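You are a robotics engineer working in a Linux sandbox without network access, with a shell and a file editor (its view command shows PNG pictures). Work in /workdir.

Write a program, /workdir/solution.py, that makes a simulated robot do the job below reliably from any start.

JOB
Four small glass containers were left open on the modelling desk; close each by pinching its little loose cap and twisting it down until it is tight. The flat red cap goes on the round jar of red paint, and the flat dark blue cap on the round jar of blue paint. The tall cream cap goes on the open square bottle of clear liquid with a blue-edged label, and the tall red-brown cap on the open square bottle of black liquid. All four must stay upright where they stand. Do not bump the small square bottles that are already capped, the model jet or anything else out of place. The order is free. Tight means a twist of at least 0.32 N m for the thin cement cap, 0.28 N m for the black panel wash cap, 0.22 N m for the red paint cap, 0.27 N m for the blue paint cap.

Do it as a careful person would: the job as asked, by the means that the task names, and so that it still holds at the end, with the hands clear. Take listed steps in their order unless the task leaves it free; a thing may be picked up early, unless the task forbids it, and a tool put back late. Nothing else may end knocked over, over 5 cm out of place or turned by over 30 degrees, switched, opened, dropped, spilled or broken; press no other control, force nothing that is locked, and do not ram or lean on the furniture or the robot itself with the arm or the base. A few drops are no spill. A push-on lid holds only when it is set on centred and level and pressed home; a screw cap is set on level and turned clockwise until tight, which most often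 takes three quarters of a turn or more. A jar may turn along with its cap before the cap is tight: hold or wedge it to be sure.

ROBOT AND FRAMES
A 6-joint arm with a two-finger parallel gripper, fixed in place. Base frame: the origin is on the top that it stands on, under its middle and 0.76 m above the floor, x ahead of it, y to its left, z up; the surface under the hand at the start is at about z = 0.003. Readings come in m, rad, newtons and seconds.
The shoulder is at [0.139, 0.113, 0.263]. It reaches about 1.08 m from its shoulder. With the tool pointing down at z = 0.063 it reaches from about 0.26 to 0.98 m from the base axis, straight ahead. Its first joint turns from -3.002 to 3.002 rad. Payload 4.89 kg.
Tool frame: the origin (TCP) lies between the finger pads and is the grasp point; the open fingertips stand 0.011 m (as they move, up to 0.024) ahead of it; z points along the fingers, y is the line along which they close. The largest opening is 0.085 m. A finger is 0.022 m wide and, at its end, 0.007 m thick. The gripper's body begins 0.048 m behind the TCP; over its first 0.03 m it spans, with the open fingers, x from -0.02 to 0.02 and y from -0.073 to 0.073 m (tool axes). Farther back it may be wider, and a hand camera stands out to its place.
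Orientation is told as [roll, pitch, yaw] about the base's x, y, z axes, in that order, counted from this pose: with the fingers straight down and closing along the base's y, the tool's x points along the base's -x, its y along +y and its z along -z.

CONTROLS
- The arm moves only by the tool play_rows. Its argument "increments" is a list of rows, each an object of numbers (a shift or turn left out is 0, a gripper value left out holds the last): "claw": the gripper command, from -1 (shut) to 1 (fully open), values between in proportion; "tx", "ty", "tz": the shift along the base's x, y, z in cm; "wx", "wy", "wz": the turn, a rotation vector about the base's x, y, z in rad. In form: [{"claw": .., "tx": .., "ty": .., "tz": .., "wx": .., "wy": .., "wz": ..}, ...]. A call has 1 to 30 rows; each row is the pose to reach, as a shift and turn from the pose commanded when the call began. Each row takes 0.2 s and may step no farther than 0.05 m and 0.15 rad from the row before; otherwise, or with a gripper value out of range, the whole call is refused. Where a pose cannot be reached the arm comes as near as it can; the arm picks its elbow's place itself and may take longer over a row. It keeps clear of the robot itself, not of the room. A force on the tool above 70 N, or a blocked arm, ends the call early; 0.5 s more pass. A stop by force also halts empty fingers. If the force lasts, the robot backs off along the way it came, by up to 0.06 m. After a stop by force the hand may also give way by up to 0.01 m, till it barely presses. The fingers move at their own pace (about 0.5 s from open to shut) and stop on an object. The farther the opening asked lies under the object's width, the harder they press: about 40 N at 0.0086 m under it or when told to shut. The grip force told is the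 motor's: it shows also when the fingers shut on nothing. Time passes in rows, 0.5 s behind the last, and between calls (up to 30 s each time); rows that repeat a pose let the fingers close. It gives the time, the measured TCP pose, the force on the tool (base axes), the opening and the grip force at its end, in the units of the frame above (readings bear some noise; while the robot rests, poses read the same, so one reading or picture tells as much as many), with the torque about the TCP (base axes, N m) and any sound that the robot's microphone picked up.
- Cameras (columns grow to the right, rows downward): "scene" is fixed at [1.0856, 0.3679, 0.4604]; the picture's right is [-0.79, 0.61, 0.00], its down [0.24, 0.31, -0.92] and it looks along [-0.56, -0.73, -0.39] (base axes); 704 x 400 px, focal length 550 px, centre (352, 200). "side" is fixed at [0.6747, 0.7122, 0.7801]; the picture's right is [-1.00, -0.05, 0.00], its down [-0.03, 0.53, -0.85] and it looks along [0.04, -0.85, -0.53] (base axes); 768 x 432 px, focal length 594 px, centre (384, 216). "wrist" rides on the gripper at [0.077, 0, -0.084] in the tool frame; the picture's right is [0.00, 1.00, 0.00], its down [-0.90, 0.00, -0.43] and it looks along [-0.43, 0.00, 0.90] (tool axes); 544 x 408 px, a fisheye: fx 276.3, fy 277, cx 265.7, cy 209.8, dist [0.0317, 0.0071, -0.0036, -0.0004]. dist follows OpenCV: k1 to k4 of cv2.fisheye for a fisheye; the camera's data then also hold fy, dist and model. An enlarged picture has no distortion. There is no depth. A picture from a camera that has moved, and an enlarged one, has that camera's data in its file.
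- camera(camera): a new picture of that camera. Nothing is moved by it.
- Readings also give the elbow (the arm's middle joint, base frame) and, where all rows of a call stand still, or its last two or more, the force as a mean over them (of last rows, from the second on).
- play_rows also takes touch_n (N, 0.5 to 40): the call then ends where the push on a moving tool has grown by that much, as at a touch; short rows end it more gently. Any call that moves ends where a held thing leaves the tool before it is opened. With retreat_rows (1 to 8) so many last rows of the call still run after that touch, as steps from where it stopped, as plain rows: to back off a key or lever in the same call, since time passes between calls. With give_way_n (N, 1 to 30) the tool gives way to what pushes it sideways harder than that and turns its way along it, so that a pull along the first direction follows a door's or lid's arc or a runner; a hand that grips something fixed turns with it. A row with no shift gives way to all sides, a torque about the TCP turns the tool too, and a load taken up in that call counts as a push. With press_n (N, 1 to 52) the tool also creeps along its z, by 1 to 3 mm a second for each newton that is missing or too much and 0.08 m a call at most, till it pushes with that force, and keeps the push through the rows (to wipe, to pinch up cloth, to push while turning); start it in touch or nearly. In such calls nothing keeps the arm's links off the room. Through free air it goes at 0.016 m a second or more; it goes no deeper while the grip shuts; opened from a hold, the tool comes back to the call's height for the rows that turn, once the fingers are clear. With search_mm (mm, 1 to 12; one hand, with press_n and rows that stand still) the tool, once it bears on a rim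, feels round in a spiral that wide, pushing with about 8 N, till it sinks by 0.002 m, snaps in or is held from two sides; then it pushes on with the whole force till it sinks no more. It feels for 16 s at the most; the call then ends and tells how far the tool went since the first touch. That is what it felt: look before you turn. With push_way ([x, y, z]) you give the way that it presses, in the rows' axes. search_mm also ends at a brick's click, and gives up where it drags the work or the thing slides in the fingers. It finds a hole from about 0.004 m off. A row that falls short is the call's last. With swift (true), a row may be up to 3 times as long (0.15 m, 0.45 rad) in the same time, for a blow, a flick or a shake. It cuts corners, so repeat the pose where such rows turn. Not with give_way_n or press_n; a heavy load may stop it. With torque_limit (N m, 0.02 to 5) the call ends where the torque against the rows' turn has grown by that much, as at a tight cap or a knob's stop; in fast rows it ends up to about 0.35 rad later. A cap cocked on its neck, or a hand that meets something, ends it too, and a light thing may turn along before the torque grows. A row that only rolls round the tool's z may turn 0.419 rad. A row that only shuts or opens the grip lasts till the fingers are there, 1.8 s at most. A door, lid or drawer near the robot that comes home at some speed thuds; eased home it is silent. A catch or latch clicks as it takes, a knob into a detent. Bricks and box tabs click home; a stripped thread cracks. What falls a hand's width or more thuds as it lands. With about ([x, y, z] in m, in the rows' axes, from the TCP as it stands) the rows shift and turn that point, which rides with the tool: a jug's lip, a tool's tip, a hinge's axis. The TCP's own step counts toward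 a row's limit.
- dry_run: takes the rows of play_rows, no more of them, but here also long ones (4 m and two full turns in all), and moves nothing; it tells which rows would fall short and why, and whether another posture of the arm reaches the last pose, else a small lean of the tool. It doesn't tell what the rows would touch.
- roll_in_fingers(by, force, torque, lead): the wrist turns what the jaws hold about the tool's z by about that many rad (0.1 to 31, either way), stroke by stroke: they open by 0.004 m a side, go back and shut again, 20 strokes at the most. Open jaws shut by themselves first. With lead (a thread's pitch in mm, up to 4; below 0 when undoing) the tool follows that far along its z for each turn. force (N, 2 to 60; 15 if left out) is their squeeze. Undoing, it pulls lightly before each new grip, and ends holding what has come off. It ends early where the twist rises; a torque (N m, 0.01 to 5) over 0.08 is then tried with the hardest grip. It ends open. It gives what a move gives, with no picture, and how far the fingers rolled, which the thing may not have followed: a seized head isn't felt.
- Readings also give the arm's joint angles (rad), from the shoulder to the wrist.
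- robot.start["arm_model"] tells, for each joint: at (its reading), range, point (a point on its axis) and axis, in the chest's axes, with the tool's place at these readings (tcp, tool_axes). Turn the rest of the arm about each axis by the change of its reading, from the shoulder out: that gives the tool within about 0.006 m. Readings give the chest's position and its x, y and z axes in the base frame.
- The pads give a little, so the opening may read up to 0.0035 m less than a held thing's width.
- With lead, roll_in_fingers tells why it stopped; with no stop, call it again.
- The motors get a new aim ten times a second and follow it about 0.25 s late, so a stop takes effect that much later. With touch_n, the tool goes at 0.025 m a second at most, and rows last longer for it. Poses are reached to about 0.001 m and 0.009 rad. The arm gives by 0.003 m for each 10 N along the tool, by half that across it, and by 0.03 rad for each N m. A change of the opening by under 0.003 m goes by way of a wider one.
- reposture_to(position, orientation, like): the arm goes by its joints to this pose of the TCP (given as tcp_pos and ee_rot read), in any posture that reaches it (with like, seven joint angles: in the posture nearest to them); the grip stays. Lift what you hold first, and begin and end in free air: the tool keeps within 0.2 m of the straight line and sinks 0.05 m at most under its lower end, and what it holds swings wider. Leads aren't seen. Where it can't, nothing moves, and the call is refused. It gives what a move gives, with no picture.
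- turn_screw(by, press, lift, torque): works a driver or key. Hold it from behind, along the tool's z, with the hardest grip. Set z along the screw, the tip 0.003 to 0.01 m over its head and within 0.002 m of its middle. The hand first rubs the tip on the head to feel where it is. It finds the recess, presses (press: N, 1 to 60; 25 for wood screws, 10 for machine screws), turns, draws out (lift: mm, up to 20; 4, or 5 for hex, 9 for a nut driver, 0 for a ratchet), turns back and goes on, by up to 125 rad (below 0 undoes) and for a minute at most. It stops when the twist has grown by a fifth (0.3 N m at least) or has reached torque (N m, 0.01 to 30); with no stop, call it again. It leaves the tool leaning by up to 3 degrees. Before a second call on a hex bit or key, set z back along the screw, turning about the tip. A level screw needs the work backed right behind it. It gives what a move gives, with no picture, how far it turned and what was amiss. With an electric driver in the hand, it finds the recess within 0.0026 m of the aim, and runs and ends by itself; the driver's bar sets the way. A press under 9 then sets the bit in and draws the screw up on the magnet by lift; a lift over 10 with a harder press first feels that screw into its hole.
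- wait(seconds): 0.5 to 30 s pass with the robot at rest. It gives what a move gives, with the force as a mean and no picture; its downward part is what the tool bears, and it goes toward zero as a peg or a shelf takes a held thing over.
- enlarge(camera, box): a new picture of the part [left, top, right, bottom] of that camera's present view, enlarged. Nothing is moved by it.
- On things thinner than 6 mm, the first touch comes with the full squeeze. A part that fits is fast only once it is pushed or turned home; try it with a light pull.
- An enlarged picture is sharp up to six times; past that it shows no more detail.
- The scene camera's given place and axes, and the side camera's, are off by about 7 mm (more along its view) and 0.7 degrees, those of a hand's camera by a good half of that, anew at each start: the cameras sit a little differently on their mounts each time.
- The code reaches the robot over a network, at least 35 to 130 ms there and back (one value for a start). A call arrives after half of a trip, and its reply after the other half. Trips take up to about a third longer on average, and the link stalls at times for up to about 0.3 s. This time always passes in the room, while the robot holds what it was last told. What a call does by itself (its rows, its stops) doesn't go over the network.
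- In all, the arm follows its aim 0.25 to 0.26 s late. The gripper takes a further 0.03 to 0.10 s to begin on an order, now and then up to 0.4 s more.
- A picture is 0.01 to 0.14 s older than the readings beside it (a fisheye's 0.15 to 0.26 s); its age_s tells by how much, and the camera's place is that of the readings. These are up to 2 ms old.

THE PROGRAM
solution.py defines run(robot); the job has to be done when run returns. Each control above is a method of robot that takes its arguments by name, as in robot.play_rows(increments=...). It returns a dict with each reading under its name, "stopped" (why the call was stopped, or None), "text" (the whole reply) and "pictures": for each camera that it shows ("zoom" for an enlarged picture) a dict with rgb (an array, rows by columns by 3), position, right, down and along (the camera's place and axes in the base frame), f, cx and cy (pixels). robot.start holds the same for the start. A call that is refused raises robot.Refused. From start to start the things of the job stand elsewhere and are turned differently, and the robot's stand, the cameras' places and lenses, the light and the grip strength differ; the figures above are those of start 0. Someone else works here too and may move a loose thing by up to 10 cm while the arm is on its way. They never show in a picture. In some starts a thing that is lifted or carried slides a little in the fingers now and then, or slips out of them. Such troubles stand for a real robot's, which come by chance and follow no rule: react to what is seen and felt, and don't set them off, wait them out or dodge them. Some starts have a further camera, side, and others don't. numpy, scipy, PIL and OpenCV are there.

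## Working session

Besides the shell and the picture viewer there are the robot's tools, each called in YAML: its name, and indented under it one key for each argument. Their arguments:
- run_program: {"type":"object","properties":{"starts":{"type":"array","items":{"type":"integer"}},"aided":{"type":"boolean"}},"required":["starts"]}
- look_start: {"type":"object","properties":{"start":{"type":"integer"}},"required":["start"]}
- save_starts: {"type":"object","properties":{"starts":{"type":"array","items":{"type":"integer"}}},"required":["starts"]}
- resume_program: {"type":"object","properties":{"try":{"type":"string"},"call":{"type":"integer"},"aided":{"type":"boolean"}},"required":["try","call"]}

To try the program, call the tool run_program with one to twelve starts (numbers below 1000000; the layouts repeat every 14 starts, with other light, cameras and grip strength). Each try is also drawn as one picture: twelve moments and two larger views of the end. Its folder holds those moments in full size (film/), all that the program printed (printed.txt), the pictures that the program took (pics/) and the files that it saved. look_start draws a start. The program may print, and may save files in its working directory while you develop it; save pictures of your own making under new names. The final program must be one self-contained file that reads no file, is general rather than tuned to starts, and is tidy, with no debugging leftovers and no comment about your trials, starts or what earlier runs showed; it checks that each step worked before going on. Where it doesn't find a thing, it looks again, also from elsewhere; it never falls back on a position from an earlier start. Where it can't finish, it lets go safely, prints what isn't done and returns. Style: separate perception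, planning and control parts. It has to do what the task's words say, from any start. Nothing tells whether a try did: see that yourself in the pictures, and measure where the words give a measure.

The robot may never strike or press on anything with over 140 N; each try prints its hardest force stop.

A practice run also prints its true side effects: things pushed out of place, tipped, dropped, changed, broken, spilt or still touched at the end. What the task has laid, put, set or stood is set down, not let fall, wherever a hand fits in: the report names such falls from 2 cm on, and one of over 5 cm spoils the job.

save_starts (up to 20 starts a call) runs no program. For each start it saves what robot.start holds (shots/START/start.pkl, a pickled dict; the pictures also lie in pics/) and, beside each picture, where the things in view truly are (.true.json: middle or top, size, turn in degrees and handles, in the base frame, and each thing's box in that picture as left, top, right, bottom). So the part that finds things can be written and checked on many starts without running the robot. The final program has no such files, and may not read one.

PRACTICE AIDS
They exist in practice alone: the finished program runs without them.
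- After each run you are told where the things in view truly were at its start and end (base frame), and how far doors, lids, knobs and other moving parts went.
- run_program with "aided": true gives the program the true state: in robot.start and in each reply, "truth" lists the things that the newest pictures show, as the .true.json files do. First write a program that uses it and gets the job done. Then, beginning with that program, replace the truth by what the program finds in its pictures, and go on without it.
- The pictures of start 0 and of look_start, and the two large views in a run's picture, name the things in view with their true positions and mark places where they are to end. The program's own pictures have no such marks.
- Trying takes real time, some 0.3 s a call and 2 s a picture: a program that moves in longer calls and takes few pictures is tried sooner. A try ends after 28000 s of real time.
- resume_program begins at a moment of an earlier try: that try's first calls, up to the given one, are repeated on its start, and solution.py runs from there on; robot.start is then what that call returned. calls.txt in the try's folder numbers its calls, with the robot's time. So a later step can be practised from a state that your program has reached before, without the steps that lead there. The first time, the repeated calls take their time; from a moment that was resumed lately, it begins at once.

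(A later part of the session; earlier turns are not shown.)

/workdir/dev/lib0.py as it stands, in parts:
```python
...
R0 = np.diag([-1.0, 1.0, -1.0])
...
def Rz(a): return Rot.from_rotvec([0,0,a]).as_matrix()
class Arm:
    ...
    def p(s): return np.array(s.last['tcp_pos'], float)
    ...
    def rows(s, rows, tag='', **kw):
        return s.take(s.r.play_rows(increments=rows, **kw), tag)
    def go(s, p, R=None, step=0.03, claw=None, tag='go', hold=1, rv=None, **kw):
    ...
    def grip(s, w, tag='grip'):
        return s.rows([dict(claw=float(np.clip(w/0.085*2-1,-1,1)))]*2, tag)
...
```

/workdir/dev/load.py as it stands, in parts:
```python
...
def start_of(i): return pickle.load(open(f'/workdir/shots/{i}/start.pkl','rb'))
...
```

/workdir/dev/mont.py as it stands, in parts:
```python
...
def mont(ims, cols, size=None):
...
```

```bash
cd /workdir && cat dev/lib0.py dev/e6.py dev/load.py dev/t1.py dev/t2.py dev/show.sh dev/mont.py
```

```text
import pickle, time
import numpy as np, cv2
from scipy.spatial.transform import Rotation as Rot
R0 = np.diag([-1.0, 1.0, -1.0])
def rot_of(e): return Rot.from_euler('xyz', e).as_matrix() @ R0
def Rz(a): return Rot.from_rotvec([0,0,a]).as_matrix()
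class Arm:
    def __init__(s, robot):
        s.r = robot; s.last = robot.start; s.log = []; s.n=0
    @property
    def p(s): return np.array(s.last['tcp_pos'], float)
    @property
    def R(s): return rot_of(s.last['ee_rot'])
    def take(s, rep, tag=''):
        if 'tcp_pos' in rep: s.last = rep
        s.log.append((tag, rep))
        if 'tcp_pos' in rep:
            print(tag, 't', rep.get('time'), 'p', rep['tcp_pos'], 'rot', rep['ee_rot'], 'F', rep['force'], 'T', rep['ft_torque'], 'w', rep['width'], 'ff', rep['finger_force'], 'q6', rep['joint angles'][-1], 'stop', rep['stopped'], list(rep.get('pictures', {})))
        return rep
    def rows(s, rows, tag='', **kw):
        return s.take(s.r.play_rows(increments=rows, **kw), tag)
    def go(s, p, R=None, step=0.03, claw=None, tag='go', hold=1, rv=None, **kw):
        p = np.array(p, float)
        if rv is None:
            rv = Rot.from_matrix((s.R if R is None else R) @ s.R.T).as_rotvec()
        rv=np.array(rv,float)
        d = p - s.p
        n = max(1, int(np.ceil(max(np.linalg.norm(d)/step, np.linalg.norm(rv)/0.14))))
        calls = int(np.ceil(n/28)); m = int(np.ceil(n/calls))
        for c in range(calls):
            rows = []
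            for i in list(range(1, m+1)) + [m]*hold:
                f = i/m/calls
                row = dict(tx=d[0]*f*100, ty=d[1]*f*100, tz=d[2]*f*100, wx=rv[0]*f, wy=rv[1]*f, wz=rv[2]*f)
                if claw is not None: row['claw'] = claw
                rows.append(row)
            rep = s.rows(rows, tag, **kw)
            if rep['stopped']: break
        return rep
    def grip(s, w, tag='grip'):
        return s.rows([dict(claw=float(np.clip(w/0.085*2-1,-1,1)))]*2, tag)
    def cam(s, c='wrist', tag='cam'):
        rep = s.r.camera(camera=c); rep['_pose']={k:s.last[k] for k in ('tcp_pos','ee_rot','joint angles','width')}; s.log.append((tag, rep)); return rep
    def zoom(s, c, box, tag='zoom'):
        rep = s.r.enlarge(camera=c, box=[int(b) for b in box]); rep['_pose']={k:s.last[k] for k in ('tcp_pos','ee_rot','joint angles','width')}; rep['_box']=box; rep['_cam']=c; s.log.append((tag, rep)); return rep
    def save(s):
        pickle.dump(s.log, open('log.pkl', 'wb'))
def project(pic, P):
    P = np.atleast_2d(P) - np.array(pic['position'])
    x, y, z = P @ np.array(pic['right']), P @ np.array(pic['down']), P @ np.array(pic['along'])
    if pic.get('model') == 'fisheye':
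        r = np.hypot(x, y) + 1e-12; t = np.arctan2(r, z); k = pic['dist']
        td = t*(1 + k[0]*t**2 + k[1]*t**4 + k[2]*t**6 + k[3]*t**8)
        return np.c_[pic['f']*td*x/r + pic['cx'], pic['fy']*td*y/r + pic['cy']]
    return np.c_[pic['f']*x/z + pic['cx'], pic['f']*y/z + pic['cy']]
def truth_of(a, *names, cams=('side',)):
    for c in cams:
        for t in a.cam(c).get('truth',[]):
            if any(n in t['name'] for n in names): print('      ',t['name'],t['centre'],'yaw',t.get('yaw'),'tilt',t.get('tilt'),t.get('foot_top_z'))
def run(robot):
    a = Arm(robot)
    def relieve():
        for k in range(3):
            if a.last['force'][2]<1.5: break
            a.rows([dict(tz=a.last['force'][2]*0.055)]*3,'relieve')
    def regrip(z,w):
        relieve()
        a.grip(0.04)
        d=a.last['joint angles'][-1]+2.6; n=int(np.ceil(d/0.4))
        a.rows([dict(wz=d*i/n) for i in list(range(1,n+1))+[n]],'back')
        t=[t for t in a.cam('side')['truth'] if t['name']=='red paint cap'][0]['centre']
        R=Rz(a.last['ee_rot'][2])@R0
        if w>0:
            a.go([t[0],t[1],z+0.01],R=R); a.grip(w); a.go([t[0],t[1],z],R=R)
        else:
            a.go([t[0],t[1],z],R=R); a.grip(w)
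    def ladder(F,lims,rate=0.05):
        for lim in lims:
            a.rows([dict()]*8,'press',press_n=F)
            rep=a.rows([dict(wz=-rate*i) for i in (1,2,3,4,5,6)],'turn lim %.2f'%lim, torque_limit=lim)
            truth_of(a,'red paint')
            if not rep['stopped']: break
    try:
        a.take(robot.wait(seconds=0.5),'wait')
        regrip(0.062,0)
        ladder(34,[0.12,0.14,0.16,0.18,0.2,0.22,0.24])
        regrip(0.062,0)
        rep=a.take(robot.roll_in_fingers(by=0.5,force=60,torque=0.25),'roll'); print(rep['text'].split('\n')[-3:])
        truth_of(a,'red paint')
        regrip(0.0745,0.016)
        ladder(50,[0.16,0.19,0.22,0.25,0.28,0.31,0.34])
        relieve()
        a.go(a.p+[0,0,0.05])
    finally:
        a.save()
import glob,pickle,sys,json,os
sys.path.insert(0,'/workdir/dev')
for _f in sorted(glob.glob('/workdir/parts/p*.py')): exec(compile(open(_f).read(),_f,'exec'))
from mont import mont
def start_of(i): return pickle.load(open(f'/workdir/shots/{i}/start.pkl','rb'))
def truth(i):
    T={}
    for f in glob.glob(f'/workdir/shots/{i}/pics/*.true.json'):
        for t in json.load(open(f))['things']: T[t['name']]=t
    return T
def desk(i,P):
    P=np.array(P,float)
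    if i%14==4: return P+[0.05,0,0]
    if i%14==13: return (P-[0.6,-0.43,0])@turn(UP*np.pi/4).T+[0.7283,0.1202,0]
    return P
def axes_of(e): return Rotation.from_euler('xyz',e).as_matrix()@FINGERS_DOWN
exec(open('/workdir/dev/load.py').read())
def lamp(i):
    foot,elb,piv,back,rim=desk(i,[(0.197,-0.53,0),(0.166,-0.41,0.50),(0.348,-0.162,0.303),(0.396,-0.138,0.30),(0.395,-0.24,0.26)])
    B=[np.c_[np.linspace(foot,elb,40),np.full(40,0.016)],np.c_[np.linspace(elb,piv,30),np.full(30,0.013)]]
    ax=unit(rim-back)
    for t,r in ((0,0.024),(0.2,0.03),(0.35,0.048),(0.5,0.062),(0.7,0.075),(0.85,0.082),(1,0.087)):
        B.append(np.c_[circle(back+(rim-back)*t,r,30,ax)[0],np.full(30,0.002)])
    return np.vstack(B)
def cl(L,B,p,A):
    b,s=L.balls(p,A); h=np.c_[HAND_BALLS[:,:3]@A.T+p,HAND_BALLS[:,3]]
    f=lambda b:(np.linalg.norm(b[:,None,:3]-B[None,:,:3],axis=2)-b[:,None,3]-B[None,:,3]).min(1)
    return round(f(b).min(),3),int(f(b).argmin()),round(f(h).min(),3),round(s,3),round((b[:,1]-b[:,3]).min(),3)
for i in range(14):
    s=start_of(i); L=Linkage(s); p=np.array(s['tcp_pos']); A=axes_of(s['ee_rot']); B=lamp(i)
    print(i,'elbow err',np.abs(L.joints(p,A)[0][2]-s['elbow']).max().round(4),'roll',round(L.roll(p,A)-s['joint angles'][-1],3),'start',*cl(L,B,p,A))
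    T=truth(i)
    for n in ['red paint jar','blue paint jar','thin cement','black panel wash']:
        c=np.array(T[n]['centre']); r=[cl(L,B,at_height(c,z),FINGERS_DOWN) for z in (0.06,0.15,0.2)]
        if min(x[0] for x in r)<0.035: print('     ',n,c[:2],*[tuple(map(float,x[:2])) for x in r])
s=start_of(0); L=Linkage(s); B=lamp(0)
for z in (0.03,0.1,0.2): print('cream',*cl(L,B,np.array([0.711,-0.52,z]),FINGERS_DOWN))
for z in (0.1,0.2,0.25):
  print(z)
  for y in (-0.45,-0.35,-0.25,-0.15,-0.05,0.05): print(y,[int(1000*min(cl(L,B,np.array([x,y,z]),tool_axes(np.pi/2))[k] for k in (0,2))) for x in np.arange(0.45,0.91,0.05)])
exec(open('/workdir/dev/load.py').read())
import time
for i in (map(int,sys.argv[1:]) if len(sys.argv)>1 else range(14)):
    s=start_of(i); t=desk(i,[0.395,-0.19,0]); out=[]
    for cams in (['scene'],['scene','side']):
        t0=time.time(); V=[View(s['pictures'][c]) for c in cams]
        p,sc=find_lamp(V); m=find_mat(V,0.003); y0=np.pi/4*(i%14==13)
        out.append('lamp %s %.1f sc %.3f (%.1fs) mat %s %.0f'%(((p[:2]-t[:2])*1000).round(),np.degrees(wrap(p[2]-y0)),sc,time.time()-t0,((m[0]-desk(i,[0.679,-0.148,0]))[:2]*1000).round(),np.degrees(wrap(2*(m[1]-y0))/2)))
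    print(i,*out,sep=' | ')
cut -c1-250 $1/printed.txt | sed -e 's/ stop None.*//' -e 's/stop stopped in/STOP/' -e 's/; the commanded.*//' -e 's/red paint //' -e 's/blue paint //' | awk '/^  +[a-z]/{gsub(/^ +/," "); printf " |%s",$0; next} {printf "\n%s",$0}' | sed -e 's/, /,/g' -e 's/ t [0-9.]* p/ p/'; echo
import sys, cv2, numpy as np
def mont(ims, cols, size=None):
    if size: ims=[cv2.resize(i,(size,int(round(i.shape[0]*size/i.shape[1]))),interpolation=cv2.INTER_AREA) for i in ims]
    h=max(i.shape[0] for i in ims); w=max(i.shape[1] for i in ims)
    rows=(len(ims)+cols-1)//cols
    out=np.zeros((h*rows,w*cols,3),np.uint8)
    for k,i in enumerate(ims):
        if i.ndim==2: i=cv2.cvtColor(i,cv2.COLOR_GRAY2BGR)
        out[k//cols*h:k//cols*h+i.shape[0],k%cols*w:k%cols*w+i.shape[1]]=i
    return out
if __name__=='__main__':
    out,cols,size=sys.argv[1],int(sys.argv[2]),int(sys.argv[3])
    cv2.imwrite(out,mont([cv2.imread(f) for f in sys.argv[4:]],cols,size))
```

View /workdir/start0/pics/000_scene.png

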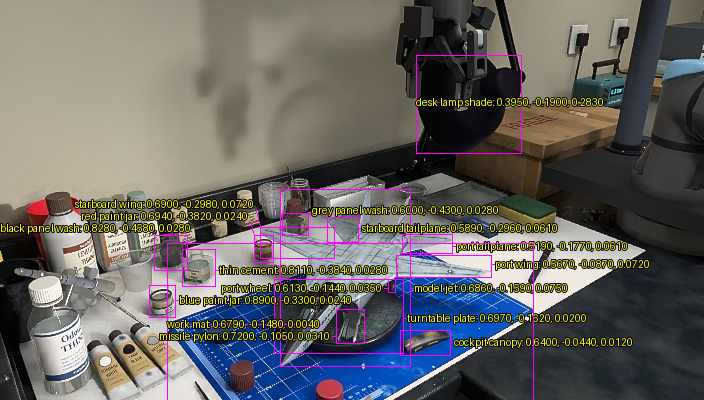

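View /workdir/start0/pics/000_side.png

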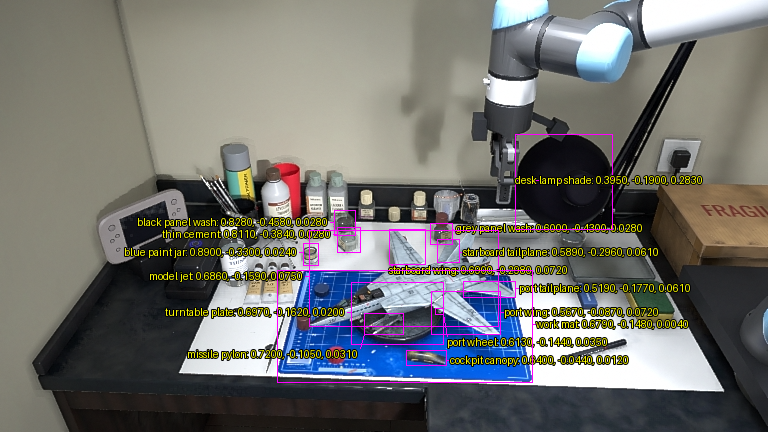

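View /workdir/start0/pics/000_wrist.png

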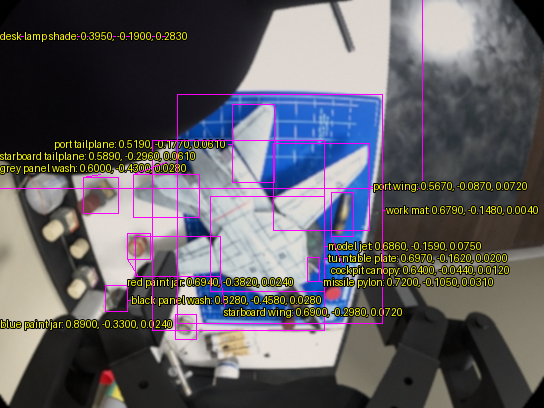

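```bash
cd /workdir && ls runs/*/pics | head -120; ls tmp; cat dev/e1.py dev/e2.py; cat shots/0/pics/*side*.true.json | head -c 1500
```

```text
runs/002_start2/pics:
000_scene.json
000_scene.png
000_side.json
000_side.png
000_wrist.json
000_wrist.png
003_scene.json
003_scene.png
004_wrist.json
004_wrist.png
006_scene.json
006_scene.png
007_wrist.json
007_wrist.png
009_wrist.json
009_wrist.png
010_wrist.json
010_wrist.png
011_zoom.json
011_zoom.png
012_wrist.json
012_wrist.png
013_zoom.json
013_zoom.png
017_wrist.json
017_wrist.png
018_wrist.json
018_wrist.png
019_zoom.json
019_zoom.png
020_wrist.json
020_wrist.png
021_zoom.json
021_zoom.png
022_wrist.json
022_wrist.png
023_zoom.json
023_zoom.png
024_wrist.json
024_wrist.png
025_zoom.json
025_zoom.png
026_wrist.json
026_wrist.png
027_zoom.json
027_zoom.png
029_wrist.json
029_wrist.png
031_zoom.json
031_zoom.png
032_side.json
032_side.png

runs/003_start2/pics:
000_scene.json
000_scene.png
000_side.json
000_side.png
000_wrist.json
000_wrist.png
005_zoom.json
005_zoom.png
008_zoom.json
008_zoom.png
012_zoom.json
012_zoom.png
016_zoom.json
016_zoom.png
023_side.json
023_side.png
024_wrist.json
024_wrist.png
027_wrist.json
027_wrist.png
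028_zoom.json
028_zoom.png
033_side.json
033_side.png
034_wrist.json
034_wrist.png
035_wrist.json
035_wrist.png
036_zoom.json
036_zoom.png
038_side.json
038_side.png
039_wrist.json
039_wrist.png
040_wrist.json
040_wrist.png
041_zoom.json
041_zoom.png
044_side.json
044_side.png
045_wrist.json
045_wrist.png
047_side.json
047_side.png
048_wrist.json
048_wrist.png
050_side.json
050_side.png
051_wrist.json
051_wrist.png
054_side.json
054_side.png
055_wrist.json
055_wrist.png
057_side.json
057_side.png
058_wrist.json
058_wrist.png
060_side.json
060_side.png
061_wrist.json
061_wrist.png
064_side.json
064_side.png
065_wrist.json
a.png
scene_0.png
scene_12.png
scene_6.png
side_0.png
side_12.png
side_6.png
wrist_0.png
wrist_12.png
wrist_6.png
def run(robot):
    a = Arm(robot)
    try:
        st = robot.start
        print([k for k in st])
        a.log.append(('start', st))
        def zoom_at(c, P, half, tag):
            pic = st['pictures'][c] if c!='wrist' else a.cam('wrist')['pictures']['wrist']
            u = project(pic, P)[0]
            rep = a.zoom(c, [u[0]-half, u[1]-half*0.75, u[0]+half, u[1]+half*0.75], tag)
            print(rep['text']); print({k:(v if k!='rgb' else v.shape) for k,v in rep['pictures']['zoom'].items()})
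        rep=a.go([0.72,0.12,0.25], R0)
        print(rep['text']); print(list(rep))
        for yaw in (0.0,):
            for w in (0.085,0.03):
                a.grip(w)
                a.cam('scene','hand'); a.cam('wrist','hand')
        a.go([0.80,-0.10,0.20], R0)
        a.cam('wrist','v')
        zoom_at('wrist',[0.8,-0.04,0.018],45,'redcap')
        zoom_at('wrist',[0.87,-0.12,0.03],45,'browncap')
        a.go([0.78,-0.38,0.20], R0)
        a.grip(0.085)
        rep=a.cam('wrist','v'); print(rep['text']); print(list(rep))
        zoom_at('wrist',[0.782,-0.384,0.04],45,'redjar')
        zoom_at('wrist',[0.735,-0.45,0.04],45,'black')
        zoom_at('wrist',[0.831,-0.459,0.04],45,'cement')
        zoom_at('wrist',[0.89,-0.33,0.04],45,'bluejar')
        zoom_at('wrist',[0.75,-0.42,0.04],150,'wide')
        a.go([0.72,-0.40,0.20], Rz(-0.8)@R0)
        zoom_at('wrist',[0.69,-0.52,0.03],60,'cream')
        rep=a.cam('side'); 
        for t in rep.get('truth',[]): print(t)
    finally:
        a.save()
def run(robot):
    a = Arm(robot)
    try:
        st = robot.start
        def zoom_at(c, P, half, tag):
            pic = st['pictures'][c] if c!='wrist' else a.cam('wrist')['pictures']['wrist']
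            u = project(pic, P)[0]
            return a.zoom(c, [u[0]-half, u[1]-half*0.75, u[0]+half, u[1]+half*0.75], tag)
        def truth(*names):
            for c in ('side','wrist'):
                for t in a.cam(c).get('truth',[]):
                    if any(n in t['name'] for n in names): print('    ',c,t)
        a.go([0.68,0.0,0.22], R0)
        al=np.array(st['pictures']['scene']['along']); y0=np.arctan2(al[1],al[0])+np.pi
        for yaw,w in ((y0,0.085),(y0,0.03),(y0-np.pi/2,0.03),(y0-np.pi,0.045)):
            a.go([0.68,0.0,0.22], Rz(yaw)@R0); a.grip(w)
            zoom_at('scene',a.p+[0,0,0.06],130,'hand')
        Rg=Rz(np.radians(-60))@R0
        a.go([0.8,-0.04,0.15], Rg); a.grip(0.045)
        a.go([0.8,-0.04,0.06], Rg, step=0.02)
        a.go([0.8,-0.04,0.031], Rg, step=0.01, touch_n=5)
        a.grip(0.0)
        truth('red paint')
        a.go([0.8,-0.04,0.17], Rg, step=0.02)
        zoom_at('wrist',a.p+[0,0,-0.015],60,'held')
        Rg=Rz(np.radians(90))@R0
        a.go([0.782,-0.384,0.17], Rg)
        a.go([0.782,-0.384,0.08], Rg, step=0.02)
        a.go([0.782,-0.384,0.078], Rg)
        truth('red paint')
        zoom_at('wrist',a.p+[0,0,-0.025],60,'above')
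        rep=a.go([0.782,-0.384,0.05], Rg, step=0.003, touch_n=4); print(rep['text'])
        truth('red paint')
        zoom_at('wrist',a.p+[0,0,-0.025],60,'on')
        for k in range(12):
            rep=a.rows([dict(wz=-0.1*i) for i in (1,2,3,4,4,4)],'turn',press_n=10, torque_limit=0.3)
            truth('red paint')
            if rep['stopped']: print(rep['text']); break
        zoom_at('wrist',a.p+[0,0,-0.025],60,'end')
    finally:
        a.save()
{"time_s": 0.0, "things": [{"name": "black panel wash", "centre": [0.828, -0.458, 0.028], "size": [0.038, 0.037, 0.05], "yaw": -56.0, "tilt": 0, "foot_top_z": [0.003, 0.053], "box": [334, 210, 355, 235]}, {"name": "thin cement", "centre": [0.811, -0.384, 0.028], "size": [0.038, 0.037, 0.05], "yaw": 128.0, "tilt": 0, "foot_top_z": [0.003, 0.053], "box": [337, 227, 360, 252]}, {"name": "red paint jar", "centre": [0.694, -0.382, 0.024], "size": [0.032, 0.032, 0.042], "yaw": 23.0, "tilt": 0, "foot_top_z": [0.003, 0.045]}, {"name": "blue paint jar", "centre": [0.89, -0.33, 0.024], "size": [0.032, 0.032, 0.042], "yaw": 180.0, "tilt": 0, "foot_top_z": [0.003, 0.045], "box": [303, 243, 318, 265]}, {"name": "grey panel wash", "centre": [0.6, -0.43, 0.028], "size": [0.038, 0.037, 0.05], "yaw": -150.0, "tilt": 0, "foot_top_z": [0.003, 0.053], "box": [430, 223, 452, 244]}, {"name": "desk lamp shade", "centre": [0.395, -0.19, 0.283], "handles": [[0.393, -0.15, 0.299]], "moves": "turns", "axis": [1.0, 0.0, 0.0], "pivot": [0.352, -0.162, 0.306], "now": 0.0, "shut_open": [0.0, 45.0], "box": [515, 134, 612, 229]}, {"name": "port tailplane", "centre": [0.519, -0.177, 0.061], "handles": [[0.492, -0.18, 0.061]], "moves": "turns", "axis": [0.5, -0.86, 0.0], "pivot": [0.537, -0.192, 0.061], "now": 0.0, "shut_open": [0.0, 16.0], "box": [463,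 281, 515, 297]}, {"name": "port wing", "centre": [0.567, -0.087, 0.072], "size": [0.061, 0.005, 0.132], "yaw": -138.0, "tilt": 90, "foot_top_z": [0.069, 0.075]
```

```bash
cd /workdir && P=runs/002_start2/pics && python dev/mont.py tmp/a.png 3 544 $P/009_wrist.png $P/017_wrist.png $P/011_zoom.png $P/019_zoom.png $P/021_zoom.png $P/023_zoom.png $P/025_zoom.png $P/027_zoom.png $P/031_zoom.png
```

```text
(no output)
```

View /workdir/tmp/a.png

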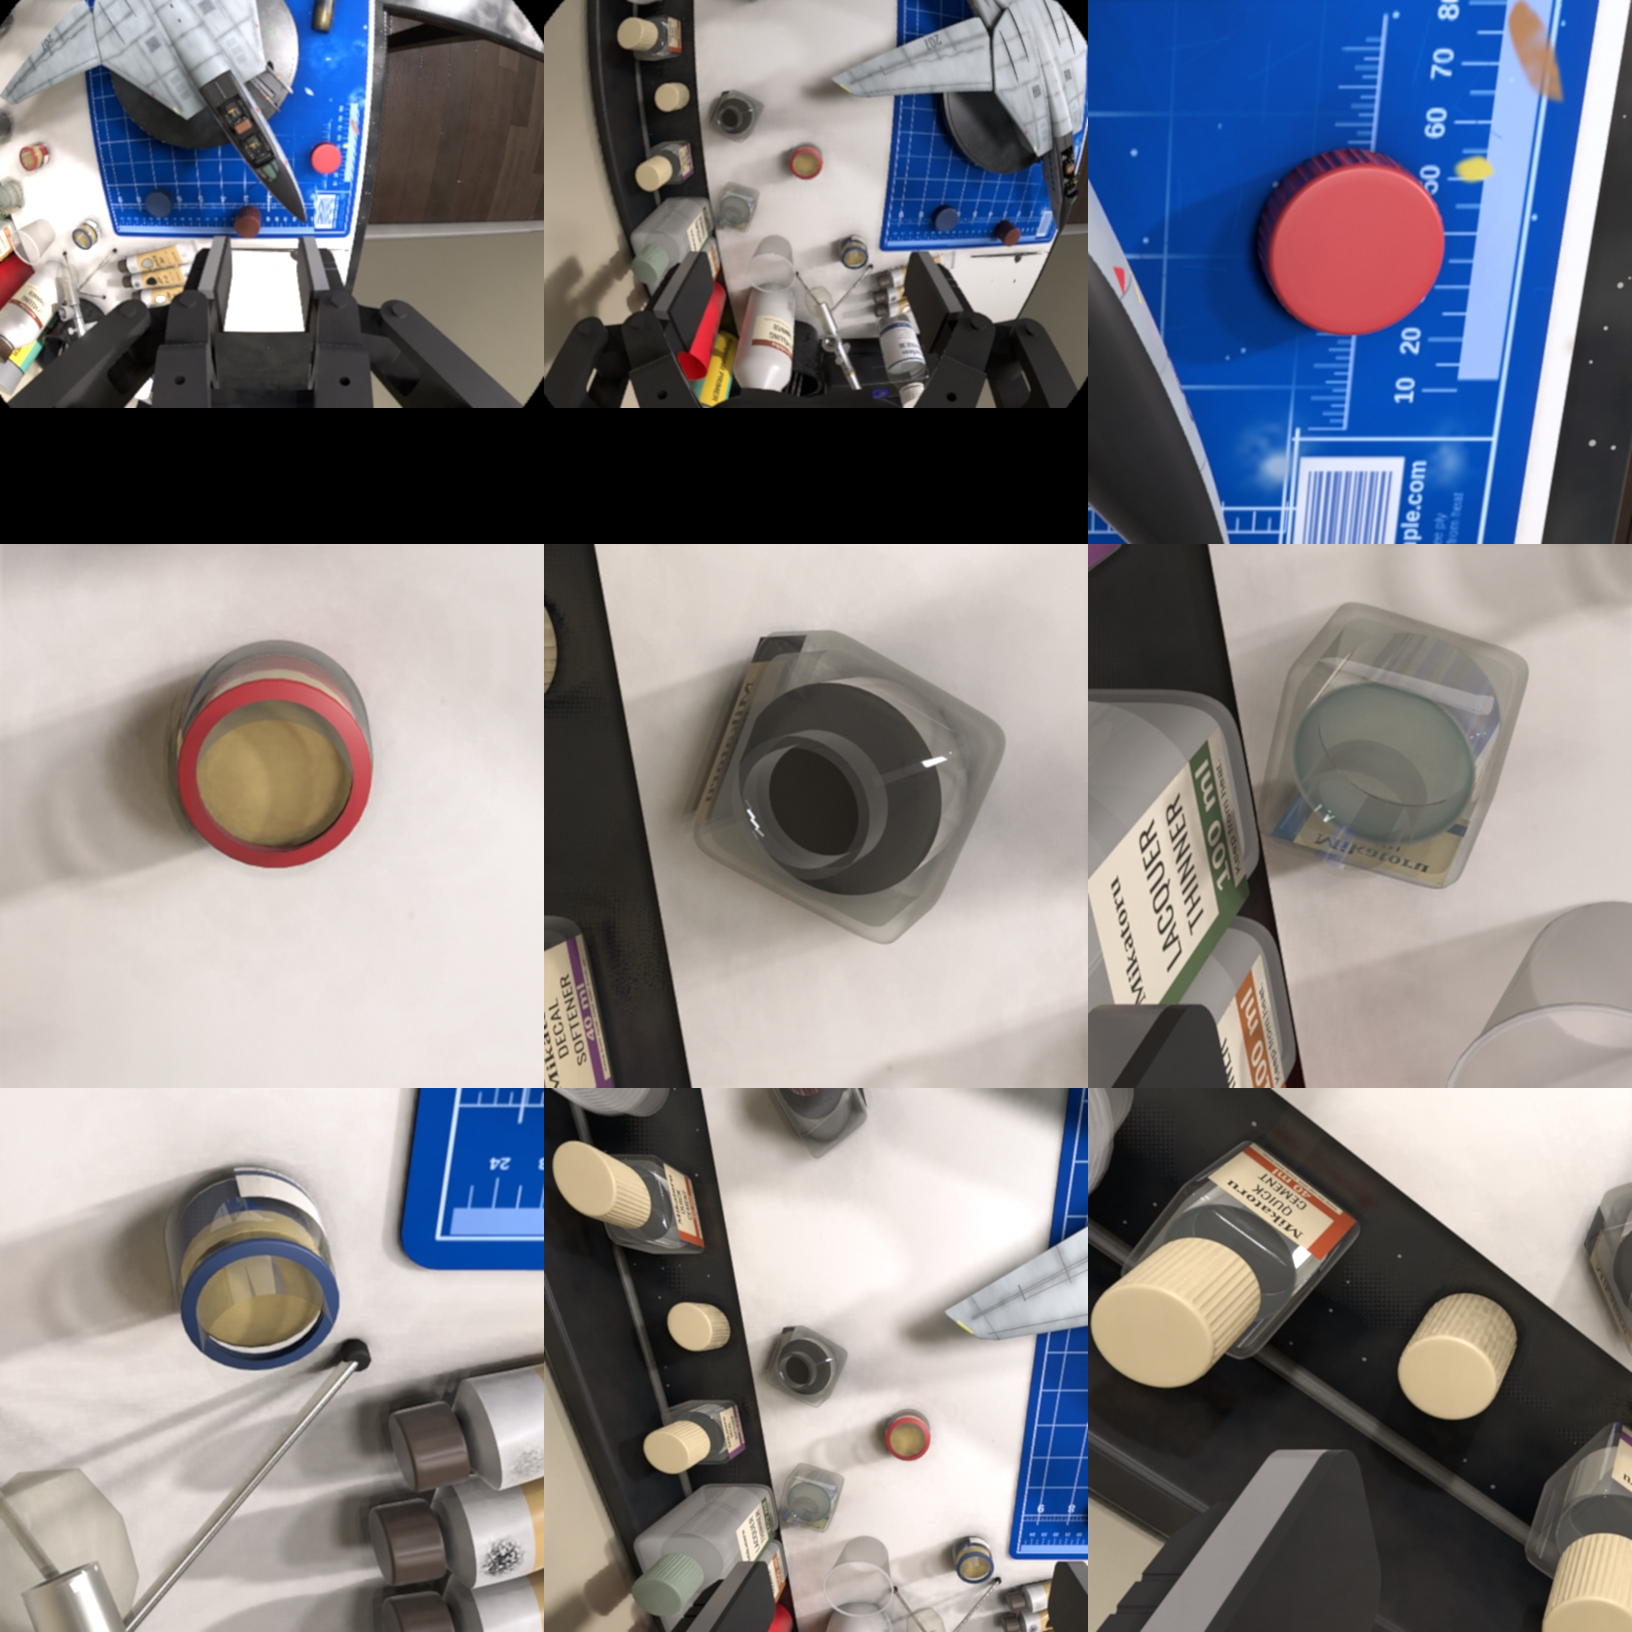

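```bash
cd /workdir && cat > tmp/v.py <<'E'
exec(open('/workdir/dev/load.py').read())
ims=[]
for i in (3,5,7,1):
    s=start_of(i); print(i,s['tcp_pos'],s['ee_rot'],s['joint angles'])
    for c in ('scene','side','wrist'):
        ims.append(cv2.resize(s['pictures'][c]['rgb'][...,::-1],(560,330),interpolation=cv2.INTER_AREA))
cv2.imwrite('tmp/a.png',mont(ims,3))
for i in range(14):
    s=start_of(i); print(i,s['tcp_pos'],s['ee_rot'],list(s['pictures']),np.round(s['pictures']['scene']['position'],2),s['pictures']['scene']['rgb'].shape,s['pictures']['wrist']['rgb'].shape,s['pictures']['wrist'].get('model'),round(s['pictures']['wrist']['f']))
E
python tmp/v.py; grep -h "commanded" runs/*/printed.txt | cut -c1-600 | sed 's/.*stop //' | sort | uniq | head -8
```

```text
3 [0.3232, -0.347, 0.2845] [0.0, 0.0, 0.0] [-1.234, -0.103, 0.0, 2.093, 1.99, 1.571, -1.236]
5 [0.2555, -0.3994, 0.299] [0.0, 0.0, -0.002] [-1.421, -0.094, 0.0, 2.044, 1.95, 1.571, -1.419]
7 [0.4992, -0.2957, 0.2788] [0.0, 0.0, 0.001] [-0.848, 0.133, 0.0, 1.869, 2.0, 1.571, -0.848]
1 [0.4603, -0.4542, 0.2588] [0.0, 0.0, 0.0] [-1.072, 0.323, 0.0, 1.682, 2.005, 1.571, -1.072]
0 [0.5248, -0.1619, 0.3011] [0.0, 0.0, 0.0] ['scene', 'wrist', 'side'] [1.09 0.37 0.46] (400, 704, 3) (408, 544, 3) fisheye 276
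1 [0.4603, -0.4542, 0.2588] [0.0, 0.0, 0.0] ['scene', 'wrist', 'side'] [1.07 0.45 0.3 ] (400, 704, 3) (408, 544, 3) fisheye 276
2 [0.6099, 0.1601, 0.2958] [0.0, 0.0, 0.0] ['scene', 'wrist', 'side'] [1.1  0.45 0.49] (400, 704, 3) (408, 544, 3) fisheye 276
3 [0.3232, -0.347, 0.2845] [0.0, 0.0, 0.0] ['scene', 'wrist', 'side'] [0.59 0.57 0.32] (400, 704, 3) (408, 544, 3) fisheye 276
4 [0.5458, 0.1539, 0.2956] [0.0, 0.0, 0.0] ['scene', 'wrist', 'side'] [0.86 0.59 0.41] (400, 704, 3) (408, 544, 3) fisheye 276
5 [0.2555, -0.3994, 0.299] [0.0, 0.0, -0.002] ['scene', 'wrist', 'side'] [1.08 0.36 0.51] (400, 704, 3) (408, 544, 3) fisheye 276
6 [0.7576, 0.2089, 0.1555] [0.0, 0.0, 0.0] ['scene', 'wrist', 'side'] [-0.03 -0.42  0.49] (400, 704, 3) (408, 544, 3) fisheye 276
7 [0.4992, -0.2957, 0.2788] [0.0, 0.0, 0.001] ['scene', 'wrist', 'side'] [0.97 0.48 0.32] (400, 704, 3) (408, 544, 3) fisheye 276
8 [0.4296, 0.1633, 0.2575] [0.0, 0.0, 0.0] ['scene', 'wrist', 'side'] [0.72 0.65 0.44] (400, 704, 3) (408, 544, 3) fisheye 276
9 [0.5765, -0.1236, 0.2756] [0.0, 0.0, 0.0] ['scene', 'wrist', 'side'] [0.82 0.51 0.36] (400, 704, 3) (408, 544, 3) fisheye 276
10 [0.5325, 0.0803, 0.2606] [0.0, 0.0, -0.002] ['scene', 'wrist', 'side'] [1.18 0.35 0.41] (400, 704, 3) (408, 544, 3) fisheye 276
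11 [0.4311, 0.0429, 0.2382] [0.0, 0.0, -0.002] ['scene', 'wrist', 'side'] [0.83 0.54 0.38] (400, 704, 3) (408, 544, 3) fisheye 276
12 [0.606, 0.1087, 0.2991] [0.0, 0.0, -0.002] ['scene', 'wrist', 'side'] [0.81 0.56 0.34] (400, 704, 3) (408, 544, 3) fisheye 276
13 [0.1272, 0.0562, 0.353] [-0.395, 0.565, 0.246] ['scene', 'wrist', 'side'] [0.33 1.06 0.4 ] (400, 704, 3) (408, 544, 3) fisheye 276
   >> stopped in row 2: the torque grew by the amount asked; the commanded pose is now the measured one
stopped in row 2: the torque grew by the amount asked; the commanded pose is now the measured one []
stopped in row 3: the held thing left the tool; the commanded pose is now the measured one []
stopped in row 3: the torque grew by the amount asked; the commanded pose is now the measured one []
stopped in row 4: the torque grew by the amount asked; the commanded pose is now the measured one []
stopped in row 6: the torque grew by the amount asked; the commanded pose is now the measured one []
stopped in row 7: the force on the tool changed by as much as was asked; the commanded pose now lies on the row's line, as far along as the tool got
stopped in row 7: the force on the tool changed by as much as was asked; the commanded pose now lies on the row's line, as far along as the tool got []
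```

View /workdir/tmp/a.png

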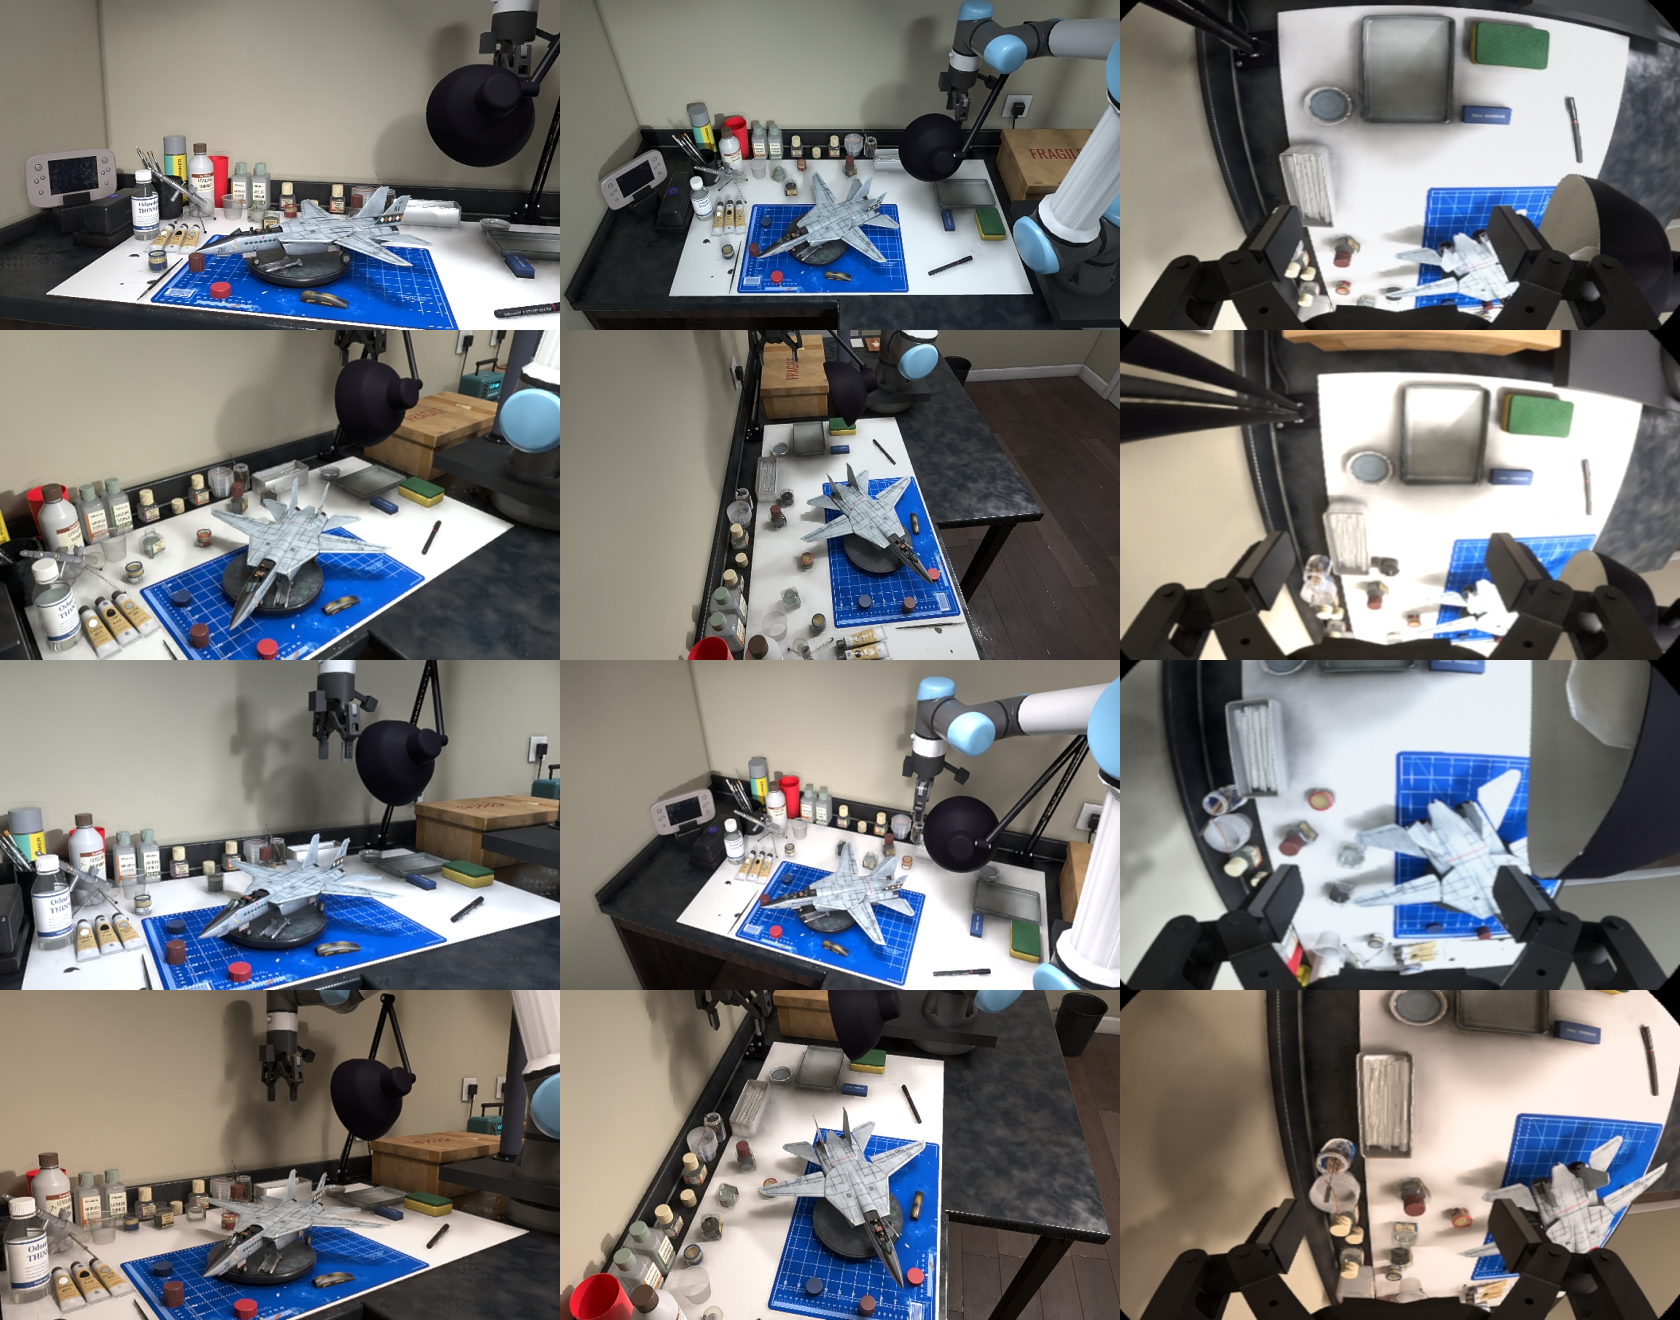

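```bash
cd /workdir && cat > dev/e7.py <<'E'
def run(robot):
    a = Arm(robot)
    data=[]
    def st(): return dict(p=a.p,R=a.R,F=np.array(a.last['force']),T=np.array(a.last['ft_torque']),q=np.array(a.last['joint angles']))
    try:
        a.grip(0.016)
        for (x,y,yaw) in ((0.50,0.03,1.57),(0.74,-0.015,0.0),(0.80,-0.28,1.57),(0.935,-0.13,-1.0),(0.69,-0.45,0.0)):
            R=Rz(yaw)@R0
            a.go([a.p[0],a.p[1],0.2]); a.go([x,y,0.2],R); a.go([x,y,0.04],R); a.go([x,y,0.036],R)
            a.go([x,y,0.02],R,step=0.003,touch_n=4,tag='touch')
            a.rows([dict()]*4,'rest')
            seq=[(np.zeros(6),st())]; cmd=np.zeros(6)
            for d in ([0,0,-8,0,0,0],[0,0,-8,0,0,0],[2,0,0,0,0,0],[0,2,0,0,0,0],[-4,0,0,0,0,0],[0,-4,0,0,0,0],[2,2,0,0,0,0],[0,0,8,0,0,0],[0,0,8,0,0,0]):
                d=np.array(d)/1000; cmd=cmd+d
                rep=a.rows([dict(tx=d[0]*100*f,ty=d[1]*100*f,tz=d[2]*100*f) for f in (0.5,1,1,1,1,1)],'step')
                if rep['stopped']: break
                seq.append((cmd,st()))
            data.append(seq)
        a.go([a.p[0],a.p[1],0.2])
    finally:
        pickle.dump(data,open('flex.pkl','wb'))
E
cat dev/lib0.py dev/e7.py > solution.py
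```

```text
(no output)
```

run_program:
  starts: [2]
  aided: true

```text
start 2: the program ran to its end; ended at 138 s after 74 calls; force stops 1, the hardest at 70 N; side effects: none; picture: runs/008_start2/film.png
truly, at the start (base frame, m): black panel wash middle [0.735, -0.45, 0.028], turned -29.0 degrees; thin cement middle [0.831, -0.459, 0.028], turned 71.0 degrees; red paint jar middle [0.782, -0.384, 0.024], turned 73.0 degrees; blue paint jar middle [0.89, -0.33, 0.024], turned 180.0 degrees; grey panel wash middle [0.6, -0.43, 0.028], turned -150.0 degrees; port wing middle [0.567, -0.087, 0.072], turned -138.0 degrees; cockpit canopy middle [0.64, -0.044, 0.012], turned 172.0 degrees; missile pylon middle [0.72, -0.105, 0.031], turned -136.0 degrees; red paint cap middle [0.8, -0.04, 0.012], turned 180.0 degrees; port wheel middle [0.613, -0.144, 0.035], turned -150.0 degrees; desk lamp shade middle [0.395, -0.19, 0.283], turned to 0.0 degrees (shut 0.0, open 45.0); model jet middle [0.686, -0.159, 0.075], turned -150.0 degrees; port tailplane middle [0.519, -0.177, 0.061], turned to 0.0 degrees (shut 0.0, open 16.0); work mat middle [0.679, -0.148, 0.004], turned 180.0 degrees; turntable plate middle [0.697, -0.162, 0.02], turned to -0.0 degrees (shut 0.0, open 360.0); paint turntable middle [0.697, -0.162, 0.009], turned -180.0 degrees
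truly, at the end (base frame, m): black panel wash middle [0.735, -0.45, 0.028], turned -29.0 degrees; thin cement middle [0.831, -0.459, 0.028], turned 71.0 degrees; red paint jar middle [0.782, -0.384, 0.024], turned 73.0 degrees; blue paint jar middle [0.89, -0.33, 0.024], turned 180.0 degrees; grey panel wash middle [0.6, -0.43, 0.028], turned -150.0 degrees; grey panel wash cap middle [0.6, -0.43, 0.056], turned -150.0 degrees; quick cement cap middle [0.65, -0.53, 0.053], turned -180.0 degrees; decal softener cap middle [0.78, -0.53, 0.053], turned -180.0 degrees; copper wire middle [0.581, -0.532, 0.061], turned -176.0 degrees; thin cement cap middle [0.711, -0.52, 0.013], turned -180.0 degrees; lacquer thinner cap middle [0.85, -0.526, 0.103], turned -180.0 degrees; quick cement middle [0.65, -0.53, 0.025], turned 180.0 degrees; starboard wing middle [0.693, -0.299, 0.072], turned 18.0 degrees; portion cup middle [0.584, -0.532, 0.044], turned 180.0 degrees; portion cup middle [0.584, -0.532, 0.041], turned 180.0 degrees; portion cup middle [0.584, -0.532, 0.038], turned 180.0 degrees
truly, parts that move: desk lamp shade turns from 0 (shut) to 45 (open) degrees: 0 at the start, 0 to 0 on the way, 0 at the end; port tailplane turns from 0 (shut) to 16 (open) degrees: 0 at the start, 0 to 0 on the way, 0 at the end; turntable plate turns from 0 (shut) to 360 (open) degrees: -0 at the start, -0 to -0 on the way, 0 at the end
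, 0.4, -0.3] T [0.0, -0.01, -0.03] w 0.0156 ff 0.2 q6 0.696 stop None []
go t 113.9 p [0.6919, -0.4523, 0.1989] rot [0.0, 0.002, 0.002] F [-0.6, 0.3, 0.4] T [-0.01, 0.02, 0.03] w 0.0156 ff 0.1 q6 -0.796 stop None []
go t 115.9 p [0.6906, -0.4487, 0.0414] rot [0.0, 0.002, 0.002] F [-0.3, -0.1, -0.2] T [-0.03, 0.03, -0.03] w 0.0156 ff 0.1 q6 -0.794 stop None []
go t 116.9 p [0.6902, -0.4496, 0.0365] rot [0.0, 0.002, 0.002] F [0.6, 0.9, 0.1] T [0.02, -0.01, 0.01] w 0.0156 ff 0.1 q6 -0.794 stop None []
touch t 118.7 p [0.6893, -0.4499, 0.0274] rot [-0.004, -0.005, -0.007] F [0.7, 0.1, 0.8] T [0.0, 0.03, 0.01] w 0.0156 ff 0.0 q6 -0.787 stop stopped in row 6: the force on the tool changed by as much as was asked; the commanded pose now lies on the row's line, as far along as the tool got []
rest t 120.1 p [0.6893, -0.4484, 0.0275] rot [-0.005, -0.005, -0.007] F [-0.6, 0.3, -0.1] T [0.0, 0.0, 0.04] w 0.0156 ff 0.1 q6 -0.785 stop None []
step t 121.9 p [0.6894, -0.4487, 0.0273] rot [-0.002, -0.002, -0.007] F [-4.5, 4.7, 15.8] T [0.18, 0.19, -0.01] w 0.016 ff 1.9 q6 -0.787 stop None []
step t 123.8 p [0.6893, -0.4493, 0.0271] rot [0.0, -0.002, -0.007] F [-9.3, 7.8, 31.1] T [0.39, 0.28, 0.02] w 0.0168 ff 3.8 q6 -0.787 stop None []
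step t 125.6 p [0.6893, -0.4494, 0.0271] rot [0.002, 0.0, -0.007] F [-14.4, 8.1, 34.4] T [0.43, 0.31, 0.02] w 0.0168 ff 4.0 q6 -0.787 stop None []
step t 127.4 p [0.6894, -0.449, 0.0271] rot [-0.003, 0.0, -0.007] F [-15.1, 4.4, 34.0] T [0.36, 0.31, 0.03] w 0.016 ff 2.2 q6 -0.785 stop None []
step t 129.2 p [0.6892, -0.4488, 0.0272] rot [-0.005, -0.005, -0.007] F [-1.1, 2.3, 29.7] T [0.29, 0.29, 0.0] w 0.016 ff 1.9 q6 -0.787 stop None []
step t 131.1 p [0.6892, -0.4498, 0.027] rot [0.007, -0.005, -0.007] F [-1.9, 11.6, 32.4] T [0.45, 0.28, -0.03] w 0.0177 ff 6.3 q6 -0.791 stop None []
step t 132.9 p [0.6893, -0.4496, 0.0271] rot [0.005, -0.002, -0.007] F [-8.8, 9.6, 34.1] T [0.37, 0.31, 0.0] w 0.017 ff 5.2 q6 -0.789 stop None []
step t 134.7 p [0.6893, -0.4492, 0.0272] rot [0.0, -0.002, -0.007] F [-5.8, 4.2, 17.8] T [0.14, 0.2, -0.01] w 0.0159 ff 1.9 q6 -0.787 stop None []
step t 136.2 p [0.6889, -0.4496, 0.0274] rot [0.0, -0.003, -0.007] F [-0.5, 0.6, 0.5] T [-0.02, 0.04, 0.0] w 0.0154 ff 0.0 q6 -0.789 stop stopped in row 5: the held thing left the tool; the commanded pose is now the measured one []
go t 138.2 p [0.6883, -0.4472, 0.201] rot [0.0, -0.005, -0.007] F [0.3, -0.3, 0.5] T [0.02, 0.02, 0.0] w 0.0154 ff 0.0 q6 -0.787 stop None []
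```

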